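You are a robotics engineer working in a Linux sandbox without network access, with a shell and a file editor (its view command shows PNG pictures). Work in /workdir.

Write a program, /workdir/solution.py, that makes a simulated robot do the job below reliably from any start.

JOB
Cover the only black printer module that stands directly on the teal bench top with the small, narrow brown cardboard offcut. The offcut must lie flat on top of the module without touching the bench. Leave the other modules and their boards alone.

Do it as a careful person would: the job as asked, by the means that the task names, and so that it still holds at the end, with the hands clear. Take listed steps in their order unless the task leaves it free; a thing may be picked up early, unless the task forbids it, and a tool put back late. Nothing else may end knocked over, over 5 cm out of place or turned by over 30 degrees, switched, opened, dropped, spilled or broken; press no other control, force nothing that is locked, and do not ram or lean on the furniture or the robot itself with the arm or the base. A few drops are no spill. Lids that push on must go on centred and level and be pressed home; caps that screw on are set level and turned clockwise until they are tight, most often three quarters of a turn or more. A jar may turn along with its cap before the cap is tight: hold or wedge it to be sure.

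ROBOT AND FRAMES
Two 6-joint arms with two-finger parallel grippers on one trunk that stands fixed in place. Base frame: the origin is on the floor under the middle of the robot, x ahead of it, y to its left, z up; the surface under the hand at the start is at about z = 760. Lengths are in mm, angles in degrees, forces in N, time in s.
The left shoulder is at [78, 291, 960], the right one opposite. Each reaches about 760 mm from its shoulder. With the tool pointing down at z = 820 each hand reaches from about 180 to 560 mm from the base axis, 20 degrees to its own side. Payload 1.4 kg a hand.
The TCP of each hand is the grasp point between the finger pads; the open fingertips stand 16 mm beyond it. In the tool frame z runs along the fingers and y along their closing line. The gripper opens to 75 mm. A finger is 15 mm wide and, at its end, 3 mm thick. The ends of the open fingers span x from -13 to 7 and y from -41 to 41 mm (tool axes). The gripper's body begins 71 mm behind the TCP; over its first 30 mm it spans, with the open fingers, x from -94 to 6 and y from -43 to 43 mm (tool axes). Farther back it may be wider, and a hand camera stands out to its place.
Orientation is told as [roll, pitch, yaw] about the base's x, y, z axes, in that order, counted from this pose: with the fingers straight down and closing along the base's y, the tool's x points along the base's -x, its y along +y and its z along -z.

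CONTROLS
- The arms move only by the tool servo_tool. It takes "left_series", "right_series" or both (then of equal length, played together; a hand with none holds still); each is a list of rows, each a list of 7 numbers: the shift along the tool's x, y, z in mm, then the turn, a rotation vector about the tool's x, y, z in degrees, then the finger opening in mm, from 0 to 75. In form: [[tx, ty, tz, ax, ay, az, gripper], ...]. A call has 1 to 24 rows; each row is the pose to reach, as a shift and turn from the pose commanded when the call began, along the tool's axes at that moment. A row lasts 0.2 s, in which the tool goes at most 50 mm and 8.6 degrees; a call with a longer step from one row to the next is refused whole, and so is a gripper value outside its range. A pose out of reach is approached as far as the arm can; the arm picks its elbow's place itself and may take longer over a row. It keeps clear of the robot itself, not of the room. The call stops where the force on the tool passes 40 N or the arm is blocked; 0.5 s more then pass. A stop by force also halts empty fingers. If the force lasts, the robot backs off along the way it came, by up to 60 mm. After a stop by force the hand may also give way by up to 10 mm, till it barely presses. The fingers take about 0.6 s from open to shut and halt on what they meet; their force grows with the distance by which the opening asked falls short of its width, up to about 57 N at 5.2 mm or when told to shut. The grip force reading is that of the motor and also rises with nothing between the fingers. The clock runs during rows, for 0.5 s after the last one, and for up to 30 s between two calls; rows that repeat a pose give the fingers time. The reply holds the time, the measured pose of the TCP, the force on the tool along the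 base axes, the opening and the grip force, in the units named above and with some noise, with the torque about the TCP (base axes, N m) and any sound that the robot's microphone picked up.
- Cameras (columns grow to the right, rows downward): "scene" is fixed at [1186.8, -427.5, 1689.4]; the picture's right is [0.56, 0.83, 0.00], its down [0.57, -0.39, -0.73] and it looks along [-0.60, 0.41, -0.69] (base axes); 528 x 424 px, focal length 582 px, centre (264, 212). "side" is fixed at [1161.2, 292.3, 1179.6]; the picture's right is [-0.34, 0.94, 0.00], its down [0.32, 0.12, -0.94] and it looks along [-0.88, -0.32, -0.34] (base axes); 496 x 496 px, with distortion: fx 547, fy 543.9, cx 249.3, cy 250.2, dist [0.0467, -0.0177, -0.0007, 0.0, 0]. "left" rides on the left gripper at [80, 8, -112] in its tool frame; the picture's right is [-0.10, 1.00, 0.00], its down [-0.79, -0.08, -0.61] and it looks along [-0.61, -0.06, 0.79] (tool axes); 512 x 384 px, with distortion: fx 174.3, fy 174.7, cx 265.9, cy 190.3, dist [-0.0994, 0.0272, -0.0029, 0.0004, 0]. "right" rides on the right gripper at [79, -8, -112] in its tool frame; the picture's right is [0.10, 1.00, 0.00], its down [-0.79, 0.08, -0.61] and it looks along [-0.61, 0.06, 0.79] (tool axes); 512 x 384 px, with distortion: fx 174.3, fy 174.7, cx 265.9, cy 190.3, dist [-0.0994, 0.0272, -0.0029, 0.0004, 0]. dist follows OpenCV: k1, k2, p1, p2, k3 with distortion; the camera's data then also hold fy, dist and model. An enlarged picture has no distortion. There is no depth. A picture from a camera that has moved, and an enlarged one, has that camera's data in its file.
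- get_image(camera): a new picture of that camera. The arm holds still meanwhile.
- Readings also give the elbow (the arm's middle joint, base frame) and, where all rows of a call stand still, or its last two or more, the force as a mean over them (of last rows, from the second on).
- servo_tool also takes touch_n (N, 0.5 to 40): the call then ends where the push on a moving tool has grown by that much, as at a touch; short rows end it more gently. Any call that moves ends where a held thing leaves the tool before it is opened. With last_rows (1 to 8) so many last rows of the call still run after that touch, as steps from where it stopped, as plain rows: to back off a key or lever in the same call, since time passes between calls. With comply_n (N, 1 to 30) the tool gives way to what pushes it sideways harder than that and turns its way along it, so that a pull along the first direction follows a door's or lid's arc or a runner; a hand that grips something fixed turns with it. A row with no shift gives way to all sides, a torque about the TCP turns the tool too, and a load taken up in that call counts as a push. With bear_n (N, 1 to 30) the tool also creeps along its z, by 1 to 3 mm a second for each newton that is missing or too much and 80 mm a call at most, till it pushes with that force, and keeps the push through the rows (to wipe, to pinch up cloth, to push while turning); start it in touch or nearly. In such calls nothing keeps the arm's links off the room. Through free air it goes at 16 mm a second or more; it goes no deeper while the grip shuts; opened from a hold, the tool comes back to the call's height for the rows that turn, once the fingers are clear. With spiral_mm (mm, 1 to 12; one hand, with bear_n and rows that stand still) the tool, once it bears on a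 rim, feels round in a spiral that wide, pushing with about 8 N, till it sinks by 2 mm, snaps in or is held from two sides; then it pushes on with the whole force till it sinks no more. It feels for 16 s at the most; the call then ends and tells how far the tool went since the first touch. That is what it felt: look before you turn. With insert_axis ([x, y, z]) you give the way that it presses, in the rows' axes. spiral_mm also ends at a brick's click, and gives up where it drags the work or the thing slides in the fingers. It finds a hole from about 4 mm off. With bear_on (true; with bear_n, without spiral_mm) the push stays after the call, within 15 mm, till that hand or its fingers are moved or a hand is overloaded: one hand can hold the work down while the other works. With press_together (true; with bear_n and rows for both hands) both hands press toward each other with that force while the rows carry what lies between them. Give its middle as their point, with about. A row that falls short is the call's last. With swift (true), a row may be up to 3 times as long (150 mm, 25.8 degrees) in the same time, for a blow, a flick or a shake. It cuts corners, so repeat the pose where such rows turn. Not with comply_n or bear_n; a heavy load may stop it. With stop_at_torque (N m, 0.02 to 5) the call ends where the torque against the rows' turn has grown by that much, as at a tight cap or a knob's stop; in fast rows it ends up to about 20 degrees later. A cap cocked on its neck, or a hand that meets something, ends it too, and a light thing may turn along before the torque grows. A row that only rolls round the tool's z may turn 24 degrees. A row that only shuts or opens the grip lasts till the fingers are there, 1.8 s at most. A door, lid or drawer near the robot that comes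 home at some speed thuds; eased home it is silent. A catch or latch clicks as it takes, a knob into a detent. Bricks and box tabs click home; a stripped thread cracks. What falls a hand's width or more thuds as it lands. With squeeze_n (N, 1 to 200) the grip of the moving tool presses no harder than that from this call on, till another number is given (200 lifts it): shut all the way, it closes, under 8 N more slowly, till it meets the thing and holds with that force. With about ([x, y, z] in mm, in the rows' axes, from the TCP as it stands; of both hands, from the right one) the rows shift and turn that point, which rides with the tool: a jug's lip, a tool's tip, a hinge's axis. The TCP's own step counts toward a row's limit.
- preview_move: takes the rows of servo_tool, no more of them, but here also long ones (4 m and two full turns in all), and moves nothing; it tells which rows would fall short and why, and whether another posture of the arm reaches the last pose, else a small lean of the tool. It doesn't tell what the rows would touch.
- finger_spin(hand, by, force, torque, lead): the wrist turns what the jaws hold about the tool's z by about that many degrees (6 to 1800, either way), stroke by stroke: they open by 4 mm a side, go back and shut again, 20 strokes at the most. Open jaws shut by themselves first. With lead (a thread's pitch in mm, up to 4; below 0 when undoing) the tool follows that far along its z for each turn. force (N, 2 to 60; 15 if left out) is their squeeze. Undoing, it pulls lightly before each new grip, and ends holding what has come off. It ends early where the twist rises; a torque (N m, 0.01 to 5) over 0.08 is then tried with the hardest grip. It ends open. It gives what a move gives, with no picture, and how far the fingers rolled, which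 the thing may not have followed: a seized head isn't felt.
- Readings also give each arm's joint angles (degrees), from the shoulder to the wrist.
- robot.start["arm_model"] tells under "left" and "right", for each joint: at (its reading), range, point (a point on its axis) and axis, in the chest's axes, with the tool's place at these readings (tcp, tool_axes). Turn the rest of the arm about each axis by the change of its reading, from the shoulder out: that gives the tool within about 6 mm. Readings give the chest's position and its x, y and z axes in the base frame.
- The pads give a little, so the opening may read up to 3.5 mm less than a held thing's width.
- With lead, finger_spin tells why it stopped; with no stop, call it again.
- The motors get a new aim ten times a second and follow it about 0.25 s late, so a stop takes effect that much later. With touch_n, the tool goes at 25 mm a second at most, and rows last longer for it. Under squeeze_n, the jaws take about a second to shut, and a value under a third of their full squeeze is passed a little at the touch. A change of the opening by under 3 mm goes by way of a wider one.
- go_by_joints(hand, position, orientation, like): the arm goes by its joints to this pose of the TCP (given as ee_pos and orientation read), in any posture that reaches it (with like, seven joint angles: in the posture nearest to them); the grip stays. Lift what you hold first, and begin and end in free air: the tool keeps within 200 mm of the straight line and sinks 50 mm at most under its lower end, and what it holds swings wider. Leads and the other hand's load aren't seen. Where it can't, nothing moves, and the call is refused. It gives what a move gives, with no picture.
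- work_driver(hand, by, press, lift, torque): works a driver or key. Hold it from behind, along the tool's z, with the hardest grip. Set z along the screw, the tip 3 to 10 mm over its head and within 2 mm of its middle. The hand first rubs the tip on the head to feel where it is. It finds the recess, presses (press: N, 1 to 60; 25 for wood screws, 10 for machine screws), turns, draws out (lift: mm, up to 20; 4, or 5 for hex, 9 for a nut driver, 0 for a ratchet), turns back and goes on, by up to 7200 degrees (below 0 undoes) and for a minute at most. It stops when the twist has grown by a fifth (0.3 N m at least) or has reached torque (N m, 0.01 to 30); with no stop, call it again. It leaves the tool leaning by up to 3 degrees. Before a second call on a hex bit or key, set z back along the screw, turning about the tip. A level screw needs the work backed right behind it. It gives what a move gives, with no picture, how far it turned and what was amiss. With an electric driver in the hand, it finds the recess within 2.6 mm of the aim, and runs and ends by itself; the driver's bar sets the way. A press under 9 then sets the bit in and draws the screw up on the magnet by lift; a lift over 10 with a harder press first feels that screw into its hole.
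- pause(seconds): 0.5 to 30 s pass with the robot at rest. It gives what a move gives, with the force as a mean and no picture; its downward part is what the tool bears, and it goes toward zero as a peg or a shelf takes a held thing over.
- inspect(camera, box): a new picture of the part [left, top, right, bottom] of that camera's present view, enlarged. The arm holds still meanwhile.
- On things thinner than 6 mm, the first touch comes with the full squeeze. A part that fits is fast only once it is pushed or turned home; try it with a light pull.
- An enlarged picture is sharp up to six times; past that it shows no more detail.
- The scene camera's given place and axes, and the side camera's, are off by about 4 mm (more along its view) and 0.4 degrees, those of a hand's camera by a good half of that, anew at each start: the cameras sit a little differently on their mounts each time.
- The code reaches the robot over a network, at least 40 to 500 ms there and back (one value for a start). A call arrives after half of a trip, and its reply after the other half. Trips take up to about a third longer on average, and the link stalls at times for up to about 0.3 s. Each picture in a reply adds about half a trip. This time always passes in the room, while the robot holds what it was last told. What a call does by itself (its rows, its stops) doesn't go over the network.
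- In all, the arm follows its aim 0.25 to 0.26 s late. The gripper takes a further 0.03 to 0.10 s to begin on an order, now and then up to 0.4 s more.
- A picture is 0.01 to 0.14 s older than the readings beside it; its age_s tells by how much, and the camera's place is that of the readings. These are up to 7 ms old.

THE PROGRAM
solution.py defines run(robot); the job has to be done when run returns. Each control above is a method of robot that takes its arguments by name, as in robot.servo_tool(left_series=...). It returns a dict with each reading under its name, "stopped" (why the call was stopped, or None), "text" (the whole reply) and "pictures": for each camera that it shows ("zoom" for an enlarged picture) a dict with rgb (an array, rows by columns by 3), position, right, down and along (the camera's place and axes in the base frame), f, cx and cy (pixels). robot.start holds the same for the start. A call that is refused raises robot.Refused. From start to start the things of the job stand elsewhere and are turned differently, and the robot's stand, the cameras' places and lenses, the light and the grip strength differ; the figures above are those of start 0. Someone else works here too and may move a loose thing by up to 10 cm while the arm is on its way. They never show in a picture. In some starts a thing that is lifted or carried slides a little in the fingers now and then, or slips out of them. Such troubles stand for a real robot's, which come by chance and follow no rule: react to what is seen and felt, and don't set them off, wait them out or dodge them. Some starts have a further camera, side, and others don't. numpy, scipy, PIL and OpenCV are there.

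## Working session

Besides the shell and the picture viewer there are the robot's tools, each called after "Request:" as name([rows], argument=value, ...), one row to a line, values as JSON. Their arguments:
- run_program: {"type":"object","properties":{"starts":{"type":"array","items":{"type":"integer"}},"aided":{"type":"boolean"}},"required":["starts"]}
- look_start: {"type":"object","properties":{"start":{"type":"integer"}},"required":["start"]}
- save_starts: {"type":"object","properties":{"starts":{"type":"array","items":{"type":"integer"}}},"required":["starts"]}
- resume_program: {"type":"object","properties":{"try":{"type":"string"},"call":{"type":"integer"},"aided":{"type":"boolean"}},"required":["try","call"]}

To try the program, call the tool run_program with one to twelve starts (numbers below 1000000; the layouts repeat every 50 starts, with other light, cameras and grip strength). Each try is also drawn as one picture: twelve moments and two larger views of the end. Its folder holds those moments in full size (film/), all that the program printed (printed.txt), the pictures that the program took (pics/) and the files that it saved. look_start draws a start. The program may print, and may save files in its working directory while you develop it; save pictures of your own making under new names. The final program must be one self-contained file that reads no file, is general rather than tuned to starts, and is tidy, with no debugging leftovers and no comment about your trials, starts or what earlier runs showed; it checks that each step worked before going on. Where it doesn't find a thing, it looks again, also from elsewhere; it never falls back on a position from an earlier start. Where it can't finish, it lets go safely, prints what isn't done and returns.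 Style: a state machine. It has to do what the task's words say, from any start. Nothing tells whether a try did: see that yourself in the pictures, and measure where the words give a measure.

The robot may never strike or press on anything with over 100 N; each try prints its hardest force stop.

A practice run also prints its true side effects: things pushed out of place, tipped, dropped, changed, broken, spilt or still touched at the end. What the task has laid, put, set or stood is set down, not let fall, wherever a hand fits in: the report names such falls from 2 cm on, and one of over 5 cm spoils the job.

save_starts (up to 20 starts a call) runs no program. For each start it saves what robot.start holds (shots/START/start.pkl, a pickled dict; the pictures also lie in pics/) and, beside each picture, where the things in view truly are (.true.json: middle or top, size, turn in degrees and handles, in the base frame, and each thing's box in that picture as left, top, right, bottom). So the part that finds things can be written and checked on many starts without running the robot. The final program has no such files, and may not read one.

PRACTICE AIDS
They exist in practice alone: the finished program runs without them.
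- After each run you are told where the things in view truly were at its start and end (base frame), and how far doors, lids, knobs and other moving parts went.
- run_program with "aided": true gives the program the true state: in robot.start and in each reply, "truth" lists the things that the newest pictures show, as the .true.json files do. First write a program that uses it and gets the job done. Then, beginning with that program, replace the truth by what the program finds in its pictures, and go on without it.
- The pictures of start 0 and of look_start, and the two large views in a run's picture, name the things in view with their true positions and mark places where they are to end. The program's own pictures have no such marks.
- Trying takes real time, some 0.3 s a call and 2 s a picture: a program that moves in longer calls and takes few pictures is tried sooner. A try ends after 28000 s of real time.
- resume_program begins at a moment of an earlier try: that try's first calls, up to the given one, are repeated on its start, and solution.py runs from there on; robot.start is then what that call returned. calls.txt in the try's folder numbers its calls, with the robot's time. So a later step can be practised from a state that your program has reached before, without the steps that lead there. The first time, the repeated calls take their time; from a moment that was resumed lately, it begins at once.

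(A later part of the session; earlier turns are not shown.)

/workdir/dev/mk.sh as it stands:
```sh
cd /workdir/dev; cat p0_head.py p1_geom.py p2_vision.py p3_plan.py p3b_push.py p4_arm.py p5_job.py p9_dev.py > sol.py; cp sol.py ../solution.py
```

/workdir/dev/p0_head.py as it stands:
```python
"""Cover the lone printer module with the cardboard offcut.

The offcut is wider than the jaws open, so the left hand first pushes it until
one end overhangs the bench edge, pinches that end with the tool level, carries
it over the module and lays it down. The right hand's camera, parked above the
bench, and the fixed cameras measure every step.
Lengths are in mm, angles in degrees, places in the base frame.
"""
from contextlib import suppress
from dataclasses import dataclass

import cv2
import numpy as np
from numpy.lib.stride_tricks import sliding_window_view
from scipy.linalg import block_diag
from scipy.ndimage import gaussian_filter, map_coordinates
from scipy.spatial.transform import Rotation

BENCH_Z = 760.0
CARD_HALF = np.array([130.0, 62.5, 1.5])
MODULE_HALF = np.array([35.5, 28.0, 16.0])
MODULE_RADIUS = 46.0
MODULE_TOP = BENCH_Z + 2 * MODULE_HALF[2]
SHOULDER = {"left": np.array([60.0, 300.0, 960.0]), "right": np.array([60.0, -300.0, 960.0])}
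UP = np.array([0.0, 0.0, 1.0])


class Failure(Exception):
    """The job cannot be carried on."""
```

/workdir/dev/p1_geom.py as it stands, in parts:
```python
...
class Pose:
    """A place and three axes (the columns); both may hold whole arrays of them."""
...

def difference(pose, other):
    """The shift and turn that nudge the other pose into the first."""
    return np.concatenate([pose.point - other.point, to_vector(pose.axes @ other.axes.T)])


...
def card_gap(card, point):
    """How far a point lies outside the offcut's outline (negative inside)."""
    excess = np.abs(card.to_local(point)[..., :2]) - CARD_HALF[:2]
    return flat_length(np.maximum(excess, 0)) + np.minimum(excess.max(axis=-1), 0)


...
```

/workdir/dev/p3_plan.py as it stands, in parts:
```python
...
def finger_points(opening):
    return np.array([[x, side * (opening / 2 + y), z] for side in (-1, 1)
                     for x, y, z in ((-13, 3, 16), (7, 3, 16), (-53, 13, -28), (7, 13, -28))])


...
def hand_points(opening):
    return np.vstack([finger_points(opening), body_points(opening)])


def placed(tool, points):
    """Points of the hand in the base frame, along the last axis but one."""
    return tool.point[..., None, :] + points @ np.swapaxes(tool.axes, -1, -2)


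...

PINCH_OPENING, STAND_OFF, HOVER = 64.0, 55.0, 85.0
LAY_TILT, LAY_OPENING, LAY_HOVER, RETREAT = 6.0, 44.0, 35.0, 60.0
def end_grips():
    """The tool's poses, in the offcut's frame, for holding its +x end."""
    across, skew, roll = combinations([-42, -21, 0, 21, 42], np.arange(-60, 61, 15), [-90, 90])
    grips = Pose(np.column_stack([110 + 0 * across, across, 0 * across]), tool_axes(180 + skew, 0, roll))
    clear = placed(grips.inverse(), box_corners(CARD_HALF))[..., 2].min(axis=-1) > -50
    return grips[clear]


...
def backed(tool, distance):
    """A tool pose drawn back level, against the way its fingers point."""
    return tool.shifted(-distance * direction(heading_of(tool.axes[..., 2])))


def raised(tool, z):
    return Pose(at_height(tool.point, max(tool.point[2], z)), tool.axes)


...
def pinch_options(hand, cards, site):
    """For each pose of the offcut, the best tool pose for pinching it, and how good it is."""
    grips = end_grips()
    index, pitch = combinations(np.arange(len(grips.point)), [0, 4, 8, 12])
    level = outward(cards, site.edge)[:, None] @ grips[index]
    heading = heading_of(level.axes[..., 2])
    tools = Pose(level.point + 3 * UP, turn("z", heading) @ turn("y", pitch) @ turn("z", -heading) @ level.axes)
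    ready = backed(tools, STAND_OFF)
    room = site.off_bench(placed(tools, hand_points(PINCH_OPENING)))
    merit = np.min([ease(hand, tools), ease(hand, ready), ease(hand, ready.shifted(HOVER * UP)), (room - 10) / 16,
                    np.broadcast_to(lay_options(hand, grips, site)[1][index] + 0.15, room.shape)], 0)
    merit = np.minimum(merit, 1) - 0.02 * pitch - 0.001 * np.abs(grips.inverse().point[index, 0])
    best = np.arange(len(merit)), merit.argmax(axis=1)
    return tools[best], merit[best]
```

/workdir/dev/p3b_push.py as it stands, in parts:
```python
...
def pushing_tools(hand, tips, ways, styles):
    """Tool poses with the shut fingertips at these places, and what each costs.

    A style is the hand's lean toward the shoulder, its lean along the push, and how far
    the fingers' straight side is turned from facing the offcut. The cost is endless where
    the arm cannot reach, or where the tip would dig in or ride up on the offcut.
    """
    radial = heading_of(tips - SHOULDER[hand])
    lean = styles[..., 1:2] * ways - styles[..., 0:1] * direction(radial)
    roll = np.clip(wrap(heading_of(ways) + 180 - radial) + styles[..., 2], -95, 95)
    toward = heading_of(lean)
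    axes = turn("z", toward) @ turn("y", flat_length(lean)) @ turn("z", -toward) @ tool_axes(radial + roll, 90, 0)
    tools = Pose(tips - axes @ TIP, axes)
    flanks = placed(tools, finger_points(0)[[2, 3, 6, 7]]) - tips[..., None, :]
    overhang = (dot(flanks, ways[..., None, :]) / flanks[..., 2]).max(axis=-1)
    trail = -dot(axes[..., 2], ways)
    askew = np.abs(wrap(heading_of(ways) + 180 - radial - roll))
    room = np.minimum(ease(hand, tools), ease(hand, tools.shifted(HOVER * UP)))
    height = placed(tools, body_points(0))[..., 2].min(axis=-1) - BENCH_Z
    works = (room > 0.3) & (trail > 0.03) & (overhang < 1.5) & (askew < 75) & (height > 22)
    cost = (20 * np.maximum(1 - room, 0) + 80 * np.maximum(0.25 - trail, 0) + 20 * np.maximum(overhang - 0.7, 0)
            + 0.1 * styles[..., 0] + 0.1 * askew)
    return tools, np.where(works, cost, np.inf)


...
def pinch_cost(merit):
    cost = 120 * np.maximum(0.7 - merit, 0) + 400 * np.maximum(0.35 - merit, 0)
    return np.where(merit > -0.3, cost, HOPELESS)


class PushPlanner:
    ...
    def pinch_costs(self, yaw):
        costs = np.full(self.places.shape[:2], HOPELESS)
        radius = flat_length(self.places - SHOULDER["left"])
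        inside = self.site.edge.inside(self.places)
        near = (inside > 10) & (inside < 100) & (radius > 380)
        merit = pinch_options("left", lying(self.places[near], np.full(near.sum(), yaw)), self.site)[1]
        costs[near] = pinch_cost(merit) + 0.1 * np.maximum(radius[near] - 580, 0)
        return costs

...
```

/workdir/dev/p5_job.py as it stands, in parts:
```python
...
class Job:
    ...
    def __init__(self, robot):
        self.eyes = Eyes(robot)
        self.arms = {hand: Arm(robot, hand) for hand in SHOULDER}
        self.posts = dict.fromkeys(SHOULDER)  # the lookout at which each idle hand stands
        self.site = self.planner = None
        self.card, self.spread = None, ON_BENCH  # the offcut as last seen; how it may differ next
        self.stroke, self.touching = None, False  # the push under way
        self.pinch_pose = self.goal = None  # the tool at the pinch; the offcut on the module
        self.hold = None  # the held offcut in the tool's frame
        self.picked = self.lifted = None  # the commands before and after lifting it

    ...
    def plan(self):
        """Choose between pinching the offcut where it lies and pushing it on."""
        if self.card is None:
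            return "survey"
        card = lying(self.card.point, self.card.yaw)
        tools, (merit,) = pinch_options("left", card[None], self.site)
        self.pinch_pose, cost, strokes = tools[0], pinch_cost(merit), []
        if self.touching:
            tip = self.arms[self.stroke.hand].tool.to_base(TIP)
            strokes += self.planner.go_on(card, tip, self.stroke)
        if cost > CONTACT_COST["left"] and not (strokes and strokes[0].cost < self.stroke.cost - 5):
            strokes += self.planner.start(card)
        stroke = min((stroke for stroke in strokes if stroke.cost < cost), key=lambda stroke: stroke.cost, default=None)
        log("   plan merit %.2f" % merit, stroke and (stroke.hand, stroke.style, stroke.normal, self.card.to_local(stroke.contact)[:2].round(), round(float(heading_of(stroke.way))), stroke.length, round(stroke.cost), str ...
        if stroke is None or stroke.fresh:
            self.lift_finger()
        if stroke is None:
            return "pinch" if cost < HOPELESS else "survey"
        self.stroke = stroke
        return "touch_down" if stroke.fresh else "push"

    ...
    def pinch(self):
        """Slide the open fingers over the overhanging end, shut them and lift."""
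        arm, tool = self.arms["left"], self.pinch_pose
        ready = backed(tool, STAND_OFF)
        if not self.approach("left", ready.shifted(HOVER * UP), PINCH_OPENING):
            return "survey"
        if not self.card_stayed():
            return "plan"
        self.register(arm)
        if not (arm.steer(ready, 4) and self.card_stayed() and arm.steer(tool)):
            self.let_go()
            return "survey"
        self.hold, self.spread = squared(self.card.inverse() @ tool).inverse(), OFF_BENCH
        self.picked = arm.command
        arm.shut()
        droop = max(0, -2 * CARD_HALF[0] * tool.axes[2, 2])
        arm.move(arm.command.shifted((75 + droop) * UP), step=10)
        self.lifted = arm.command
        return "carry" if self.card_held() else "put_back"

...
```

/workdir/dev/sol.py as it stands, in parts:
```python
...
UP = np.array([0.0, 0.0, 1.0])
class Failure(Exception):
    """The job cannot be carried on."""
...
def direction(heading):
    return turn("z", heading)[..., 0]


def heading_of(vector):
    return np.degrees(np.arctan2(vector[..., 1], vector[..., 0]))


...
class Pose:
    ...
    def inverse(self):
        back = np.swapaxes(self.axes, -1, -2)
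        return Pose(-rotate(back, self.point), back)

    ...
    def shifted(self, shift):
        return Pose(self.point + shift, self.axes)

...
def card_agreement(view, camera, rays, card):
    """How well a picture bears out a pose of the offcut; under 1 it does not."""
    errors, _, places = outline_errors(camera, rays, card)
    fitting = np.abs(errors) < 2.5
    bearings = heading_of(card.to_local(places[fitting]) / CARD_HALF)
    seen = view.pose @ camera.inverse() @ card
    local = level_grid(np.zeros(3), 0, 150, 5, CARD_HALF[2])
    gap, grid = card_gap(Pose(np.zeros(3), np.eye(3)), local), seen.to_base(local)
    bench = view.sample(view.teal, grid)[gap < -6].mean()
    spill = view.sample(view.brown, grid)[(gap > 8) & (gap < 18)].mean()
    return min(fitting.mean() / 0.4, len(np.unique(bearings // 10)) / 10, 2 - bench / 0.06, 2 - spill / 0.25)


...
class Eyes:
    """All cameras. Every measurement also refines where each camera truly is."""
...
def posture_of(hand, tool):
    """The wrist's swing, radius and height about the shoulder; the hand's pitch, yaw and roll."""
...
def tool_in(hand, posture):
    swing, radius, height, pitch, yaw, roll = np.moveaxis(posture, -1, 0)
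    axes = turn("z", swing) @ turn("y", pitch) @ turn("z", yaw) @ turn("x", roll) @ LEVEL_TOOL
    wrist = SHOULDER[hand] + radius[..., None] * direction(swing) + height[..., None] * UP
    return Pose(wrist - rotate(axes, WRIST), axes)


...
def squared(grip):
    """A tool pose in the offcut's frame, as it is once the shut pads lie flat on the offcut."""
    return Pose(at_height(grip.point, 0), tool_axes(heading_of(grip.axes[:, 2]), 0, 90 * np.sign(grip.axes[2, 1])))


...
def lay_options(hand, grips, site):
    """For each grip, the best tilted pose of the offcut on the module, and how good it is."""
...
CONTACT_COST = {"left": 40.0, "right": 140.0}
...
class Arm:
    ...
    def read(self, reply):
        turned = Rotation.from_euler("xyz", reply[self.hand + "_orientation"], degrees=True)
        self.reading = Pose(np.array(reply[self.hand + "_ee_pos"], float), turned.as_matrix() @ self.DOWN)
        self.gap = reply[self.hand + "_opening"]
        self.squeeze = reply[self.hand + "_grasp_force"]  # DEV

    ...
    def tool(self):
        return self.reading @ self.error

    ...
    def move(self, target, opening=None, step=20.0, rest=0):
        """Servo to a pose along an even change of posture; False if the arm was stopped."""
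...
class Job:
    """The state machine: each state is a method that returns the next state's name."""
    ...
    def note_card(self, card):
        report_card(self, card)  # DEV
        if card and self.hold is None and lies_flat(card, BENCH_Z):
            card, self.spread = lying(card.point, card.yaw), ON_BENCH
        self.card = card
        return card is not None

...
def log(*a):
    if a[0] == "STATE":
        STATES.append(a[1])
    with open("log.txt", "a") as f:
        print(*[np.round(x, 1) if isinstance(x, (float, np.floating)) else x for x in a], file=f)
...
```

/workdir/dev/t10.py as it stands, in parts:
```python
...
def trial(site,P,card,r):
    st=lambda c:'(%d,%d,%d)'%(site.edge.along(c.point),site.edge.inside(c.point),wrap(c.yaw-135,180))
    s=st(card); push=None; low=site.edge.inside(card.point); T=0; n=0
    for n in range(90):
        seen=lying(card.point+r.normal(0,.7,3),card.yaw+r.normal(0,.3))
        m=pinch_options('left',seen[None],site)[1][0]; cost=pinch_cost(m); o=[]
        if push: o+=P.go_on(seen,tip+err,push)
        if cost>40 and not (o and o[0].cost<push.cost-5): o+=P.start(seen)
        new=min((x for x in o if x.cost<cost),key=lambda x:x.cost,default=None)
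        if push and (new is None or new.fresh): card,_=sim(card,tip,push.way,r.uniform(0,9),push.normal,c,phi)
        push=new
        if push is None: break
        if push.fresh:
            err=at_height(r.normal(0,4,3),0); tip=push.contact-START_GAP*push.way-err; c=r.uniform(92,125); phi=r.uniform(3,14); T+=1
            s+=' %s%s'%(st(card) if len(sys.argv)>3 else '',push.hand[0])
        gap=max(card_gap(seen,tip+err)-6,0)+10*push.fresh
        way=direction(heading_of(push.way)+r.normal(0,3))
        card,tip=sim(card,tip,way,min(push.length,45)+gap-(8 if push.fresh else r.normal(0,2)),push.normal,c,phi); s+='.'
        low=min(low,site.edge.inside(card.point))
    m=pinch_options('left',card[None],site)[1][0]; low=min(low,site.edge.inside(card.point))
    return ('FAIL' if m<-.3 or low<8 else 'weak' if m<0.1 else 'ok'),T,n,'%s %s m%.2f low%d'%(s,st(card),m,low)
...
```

```bash
cd /workdir/dev; python3 - <<'E'
s=open('p3_plan.py').read()
s=s.replace("((-13, 3, 16), (7, 3, 16), (-53, 13, -28), (7, 13, -28))])","((-13, 3, 16), (7, 3, 16), (-33, 8, -6), (-53, 13, -28), (7, 13, -28))])")
s=s.replace("PINCH_OPENING, STAND_OFF, HOVER = 64.0, 55.0, 85.0","PINCH_OPENING, HOVER = 64.0, 85.0")
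s=s.replace('''def raised(''','''def stand_offs(grips):
    """How far each grip must be drawn back for the open hand to come down past the offcut."""
    distances = np.arange(50, 111, 5)
    hands = placed(backed(grips[:, None], distances[:, None]), hand_points(PINCH_OPENING))
    return distances[np.argmax(card_gap(ORIGIN, hands).min(axis=-1) > 21, axis=1)]


def raised(''')
s=s.replace("ready = backed(tools, STAND_OFF)","ready = backed(tools, stand_offs(grips)[index, None])")
s=s.replace('''    return tools[best], merit[best]
''','''    return tools[best], ready[best], merit[best]
''')
s=s.replace('the best tool pose for pinching it, and how good it is."""','the best pinch, the pose before it, and how good they are."""')
open('p3_plan.py','w').write(s)
s=open('p3b_push.py').read()
s=s.replace("    flanks = placed(tools, finger_points(0)[[2, 3, 6, 7]]) - tips[..., None, :]\n","    fingers = finger_points(0)\n    flanks = placed(tools, fingers[fingers[:, 2] < -20]) - tips[..., None, :]\n")
s=s.replace("np.full(near.sum(), yaw)), self.site)[1]","np.full(near.sum(), yaw)), self.site)[-1]")
open('p3b_push.py','w').write(s)
s=open('p1_geom.py').read()
s=s.replace("def difference(","ORIGIN = Pose(np.zeros(3), np.eye(3))\n\n\ndef difference(")
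open('p1_geom.py','w').write(s)
for f in ('p2_vision.py','p4_arm.py'):
    s=open(f).read(); s=s.replace("Pose(np.zeros(3), np.eye(3))","ORIGIN"); open(f,'w').write(s)
s=open('p5_job.py').read()
s=s.replace("tools, (merit,) = pinch_options","tools, readies, (merit,) = pinch_options")
s=s.replace("self.pinch_pose, cost, strokes = tools[0], pinch_cost(merit), []","self.pinch_poses, cost, strokes = (readies[0], tools[0]), pinch_cost(merit), []")
s=s.replace("""        arm, tool = self.arms["left"], self.pinch_pose
        ready = backed(tool, STAND_OFF)
""","""        arm, (ready, tool) = self.arms["left"], self.pinch_poses
""")
s=s.replace("        self.pinch_pose = self.goal = None  # the tool at the pinch; the offcut on the module\n","        self.pinch_poses = None  # the tool before and at the pinch\n        self.goal = None  # the offcut, still held, as it meets the module\n")
open('p5_job.py','w').write(s)
s=open('t10.py').read(); s=s.replace("site)[1][0]","site)[-1][0]"); open('t10.py','w').write(s)
E
sh mk.sh; python3 - <<'E'
import glob,re,numpy as np
np.set_printoptions(precision=1,suppress=True,linewidth=200)
exec(open('/workdir/dev/sol.py').read()); print(stand_offs(end_grips()))
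for f in sorted(glob.glob('/workdir/runs/01[5-9]*/log.txt')):
    G=np.array([[float(x) for x in re.findall(r'-?\d+\.\d*',l)] for l in open(f) if l.startswith('   grip')])
    if len(G)>2:
        d=G[:,4:]
        if abs(d[:2,5]).max()>2.5 or abs(d[2:,:2]).max()>3 or abs(d[2:,5]).max()>1.2 or abs(d[0,:2]).max()>7: print(f.split('/')[3],d[:,[0,1,5]].tolist())
E
export OMP_NUM_THREADS=1 MALLOC_TRIM_THRESHOLD_=2000000000 MALLOC_MMAP_THRESHOLD_=2000000000; time python3 t10.py start,hard,hard "range(30)" | cut -c1-200
```

```text
[65 65 65 65 65 65 65 65 60 60 65 65 85 85 85 80 75 70 65 65 60 60 65 65 75 70 65 65 60 60 65 65 70 75 65 65 60 60 65 65 70 75 80 85 85 85 65 65 60 60 65 65 65 65 65 65 65 65]
016_start16 [[-2.1, 1.0, -0.6], [17.1, -5.6, -1.3], [-17.2, 8.7, 1.5], [-0.5, -0.6, -0.0], [0.6, 0.5, 0.1], [-0.3, -0.4, -0.2]]
016_start19 [[-1.7, 0.4, -0.1], [-1.1, -7.5, 0.0], [-2.9, -3.1, -0.3], [0.2, 0.3, -0.0], [-0.0, 0.3, 0.0]]
016_start22 [[-2.3, -2.0, -0.7], [3.3, 2.8, 4.1], [-0.4, -0.2, 0.1], [-0.3, -0.1, -0.0], [-0.2, -0.2, -0.1]]
018_start28 [[2.6, 1.6, 2.7], [-2.5, -3.5, -0.3], [-0.1, -0.5, 0.1], [0.2, 0.2, 0.1], [-0.3, -0.3, -0.1]]
018_start50 [[-0.1, 1.8, -0.1], [10.7, 14.4, 4.0], [-0.3, 0.4, 0.1], [-0.0, -0.0, -0.1], [-0.9, -1.4, -0.1], [0.3, 0.3, -0.0]]
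018_start52 [[-1.3, -0.6, -0.7], [9.3, 1.1, 2.8], [-0.2, 0.3, 0.0], [-0.3, -0.2, 0.0], [-0.3, -0.5, -0.0]]
t 8.4 MB 204
start 30 {'ok': 30, 'weak': 0, 'FAIL': 0} T 1.4 steps 5.6
hard 60 {'ok': 60, 'weak': 0, 'FAIL': 0} T 2.0 steps 7.4
real	4m16.478s
user	8m6.332s
sys	0m11.527s
```

```bash
cd /workdir/dev; cat > p9b_faults.py <<'E'


# DEV fault injection, chosen by layout
FAULTS = {(376, 107): "noside", (692, 214): "noside", (409, 1): "right", (520, 134): "dropmid", (416, 40): "lean", (494, 110): "side", (470, 135): "blind", (593, 165): "abort"}
_run2 = run
def run(robot):
    t = robot.start["truth"]; t = t if isinstance(t, list) else t["things"]
    c = [x for x in t if x["name"] == "cardboard offcut"][0]["centre"]
    mode = next((m for k, m in FAULTS.items() if abs(k[0] - c[0]) + abs(k[1] - c[1]) < 4), None)
    print("fault:", mode)
    once = [True]
    def first():
        r = once[0]; once[0] = False
        return r
    if mode == "noside":
        init = Eyes.__init__
        class R:
            start = {"pictures": {k: v for k, v in robot.start["pictures"].items() if k != "side"}}
        def new(self, rob):
            init(self, R); self.robot = rob
        Eyes.__init__ = new
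    if mode == "right":
        CONTACT_COST.update(left=140.0, right=40.0)
    if mode == "dropmid":
        carry = Job.carry
        def new(self):
            if first():
                arm = self.arms["left"]
                goal = lay_options("left", squared(self.hold.inverse())[None], self.site)[0][0].shifted(65 * UP) @ self.hold.inverse()
                arm.move(tool_in("left", 0.55 * posture_of("left", arm.command) + 0.45 * posture_of("left", goal)))
                arm.move(arm.command, opening=60); arm.move(backed(arm.command, 60)); arm.move(arm.command, opening=0)
            return carry(self)
        Job.carry = new
    if mode in ("lean", "side"):
        lay = Job.lay
        def new(self):
            if first():
                away = direction(heading_of(self.goal.point - self.arms["left"].tool.point))
                self.goal = self.goal.shifted(-70 * away if mode == "lean" else 45 * np.cross(UP, away))
            return lay(self)
        Job.lay = new
    if mode == "blind":
        lay = Job.lay
        def new(self):
            if first():
                self.look_for_card = lambda *a: self.note_card(None)
                r = lay(self)
                del self.look_for_card
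                return r
            return lay(self)
        Job.lay = new
    if mode == "abort":
        def new(self):
            raise Failure("test")
        Job.lay = new
    _run2(robot)
E
cat sol.py p9b_faults.py > ../solution.py
```

```text
(no output)
```

Request:
run_program(starts=[114,112,102,103,106,111,100,113], aided=true)

```text
start 114: the program ran to its end; ended at 127 s after 128 calls; force stops 0; side effects: none; picture: runs/020_start114/film.png
truly, at the start (base frame, mm): cardboard offcut middle [376.0, 107.0, 761.0], turned -152.0 degrees; printer module middle [578.0, -50.0, 776.0], turned 142.0 degrees; screwdriver cord middle [332.0, -456.0, 766.0]
truly, at the end (base frame, mm): cardboard offcut middle [589.0, -43.0, 793.0], turned 128.0 degrees; printer module middle [578.0, -50.0, 776.0], turned 142.0 degrees; screwdriver cord middle [332.0, -456.0, 766.0]; supply switch middle [148.0, -584.0, 819.0], turned to 11.0 degrees (shut -11.0, open 11.0)
truly, parts that move: supply switch turns from -11 (shut) to 11 (open) degrees: 11 at the start, 11 to 11 on the way, 11 at the end
fault: noside
The offcut lies flat on the module.
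ST.........T...PCLV

start 112: the program ran to its end; ended at 126 s after 84 calls; force stops 0; side effects: none; picture: runs/020_start112/film.png
truly, at the start (base frame, mm): cardboard offcut middle [692.0, 214.0, 761.0], turned 35.0 degrees; printer module middle [725.0, -255.0, 776.0], turned -146.0 degrees; screwdriver cord middle [438.0, -491.0, 766.0]
truly, at the end (base frame, mm): cardboard offcut middle [711.0, -249.0, 793.0], turned 3.0 degrees; printer module middle [725.0, -255.0, 776.0], turned -146.0 degrees; screwdriver cord middle [438.0, -491.0, 766.0]; supply switch middle [254.0, -619.0, 819.0], turned to 11.0 degrees (shut -11.0, open 11.0)
truly, parts that move: supply switch turns from -11 (shut) to 11 (open) degrees: 11 at the start, 11 to 11 on the way, 11 at the end; start lever turns from 0 (shut) to 5 (open) degrees: -0 at the start, -0 to -0 on the way, -0 at the end
fault: noside
The offcut lies flat on the module.
ST..PCLV

start 102: the program ran to its end; ended at 152 s after 166 calls; force stops 0; side effects: none; picture: runs/020_start102/film.png
truly, at the start (base frame, mm): cardboard offcut middle [409.0, 1.0, 761.0], turned 110.0 degrees; printer module middle [472.0, -221.0, 776.0], turned -89.0 degrees; small module board middle [483.0, -221.0, 761.0], turned -89.0 degrees; screwdriver cord middle [332.0, -527.0, 766.0]
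truly, at the end (base frame, mm): cardboard offcut middle [459.0, -221.0, 793.0], turned 55.0 degrees; printer module middle [472.0, -221.0, 776.0], turned -89.0 degrees; small module board middle [483.0, -221.0, 761.0], turned -89.0 degrees; screwdriver cord middle [332.0, -527.0, 766.0]
fault: right
The offcut lies flat on the module.
STT...T......PCLV

start 103: the program ran to its end; ended at 271 s after 206 calls; force stops 0; side effects: none; picture: runs/020_start103/film.png
truly, at the start (base frame, mm): cardboard offcut middle [520.0, 134.0, 761.0], turned 119.0 degrees; printer module middle [601.0, -75.0, 776.0], turned 42.0 degrees; small module board middle [594.0, -67.0, 761.0], turned 42.0 degrees
truly, at the end (base frame, mm): cardboard offcut middle [607.0, -84.0, 793.0], turned 161.0 degrees; printer module middle [601.0, -75.0, 776.0], turned 42.0 degrees; screwdriver cord middle [367.0, -491.0, 766.0]
fault: dropmid
The offcut lies flat on the module.
ST....PCBST......PCLV

start 106: the program ran to its end; ended at 302 s after 332 calls; force stops 0; side effects: none; picture: runs/020_start106/film.png
truly, at the start (base frame, mm): cardboard offcut middle [416.0, 40.0, 761.0], turned 11.0 degrees; printer module middle [480.0, -162.0, 776.0], turned 156.0 degrees; screwdriver cord middle [367.0, -491.0, 766.0]; supply switch middle [183.0, -619.0, 819.0], turned to 11.0 degrees (shut -11.0, open 11.0)
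truly, at the end (base frame, mm): cardboard offcut middle [486.0, -153.0, 793.0], turned -126.0 degrees; printer module middle [480.0, -162.0, 776.0], turned 156.0 degrees; screwdriver cord middle [367.0, -491.0, 766.0]
truly, parts that move: supply switch turns from -11 (shut) to 11 (open) degrees: 11 at the start, 11 to 11 on the way, 11 at the end; start lever turns from 0 (shut) to 5 (open) degrees: -0 at the start, -0 to -0 on the way, -0 at the end; direction switch slides from 0 (shut) to 8 (open) mm: -0 at the start, -0 to -0 on the way, -0 at the end
fault: lean
The offcut lies flat on the module.
STT....T......PCLVST.......T......PCLV

start 111: the program ran to its end; ended at 426 s after 323 calls; force stops 0; side effects: none; picture: runs/020_start111/film.png
truly, at the start (base frame, mm): cardboard offcut middle [494.0, 110.0, 761.0], turned -30.0 degrees; printer module middle [536.0, -202.0, 776.0], turned -147.0 degrees; screwdriver cord middle [402.0, -456.0, 766.0]
truly, at the end (base frame, mm): cardboard offcut middle [514.0, -167.0, 793.0], turned -57.0 degrees; printer module middle [523.0, -178.0, 776.0], turned -149.0 degrees; screwdriver cord middle [402.0, -456.0, 766.0]; supply switch middle [219.0, -584.0, 819.0], turned to 11.0 degrees (shut -11.0, open 11.0); screwdriver speed dial middle [242.0, -624.0, 824.0], turned to 50.0 degrees (shut -50.0, open 50.0)
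truly, parts that move: supply switch turns from -11 (shut) to 11 (open) degrees: 11 at the start, 11 to 11 on the way, 11 at the end; screwdriver speed dial turns from -50 (shut) to 50 (open) degrees: 50 at the start, 50 to 50 on the way, 50 at the end; start lever turns from 0 (shut) to 5 (open) degrees: -0 at the start, -0 to -0 on the way, -0 at the end; direction switch slides from 0 (shut) to 8 (open) mm: -0 at the start, -0 to -0 on the way, -0 at the end
fault: side
The offcut lies flat on the module.
ST..PCLVST....TT...T......T...PCLV

start 100: the program ran to its end; ended at 213 s after 198 calls; force stops 0; side effects: none; picture: runs/020_start100/film.png
truly, at the start (base frame, mm): cardboard offcut middle [470.0, 135.0, 761.0], turned -15.0 degrees; printer module middle [593.0, -142.0, 776.0], turned 162.0 degrees; screwdriver cord middle [332.0, -456.0, 766.0]
truly, at the end (base frame, mm): cardboard offcut middle [601.0, -127.0, 793.0], turned -45.0 degrees; printer module middle [593.0, -142.0, 776.0], turned 162.0 degrees; screwdriver cord middle [332.0, -456.0, 766.0]; supply switch middle [148.0, -584.0, 819.0], turned to 11.0 degrees (shut -11.0, open 11.0)
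truly, parts that move: supply switch turns from -11 (shut) to 11 (open) degrees: 11 at the start, 11 to 11 on the way, 11 at the end; screwdriver speed dial turns from -50 (shut) to 50 (open) degrees: 50 at the start, 50 to 50 on the way, 50 at the end
fault: blind
The offcut lies flat on the module.
STT........PCLBSPCLV

start 113: the program ran to its end; ended at 137 s after 87 calls; force stops 0; side effects: none; picture: runs/020_start113/film.png
truly, at the start (base frame, mm): cardboard offcut middle [593.0, 165.0, 761.0], turned -87.0 degrees; printer module middle [548.0, -148.0, 776.0], turned -21.0 degrees; small module board middle [552.0, -138.0, 761.0], turned -21.0 degrees; screwdriver cord middle [367.0, -491.0, 766.0]
truly, at the end (base frame, mm): cardboard offcut middle [598.0, 258.0, 761.0], turned -86.0 degrees; printer module middle [548.0, -148.0, 776.0], turned -21.0 degrees; screwdriver cord middle [367.0, -491.0, 766.0]
fault: abort
Not done: the offcut does not cover the module (test).
ST..PCL
```

```bash
cd /workdir/dev && cat mk.sh && wc -l p*.py
```

```text
cd /workdir/dev; cat p0_head.py p1_geom.py p2_vision.py p3_plan.py p3b_push.py p4_arm.py p5_job.py p9_dev.py > sol.py; cp sol.py ../solution.py
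   31 p0_head.py
  137 p1_geom.py
  412 p2_vision.py
  172 p3_plan.py
  207 p3b_push.py
   97 p4_arm.py
  356 p5_job.py
   58 p9_dev.py
   56 p9b_faults.py
    8 pv.py
 1534 total
```

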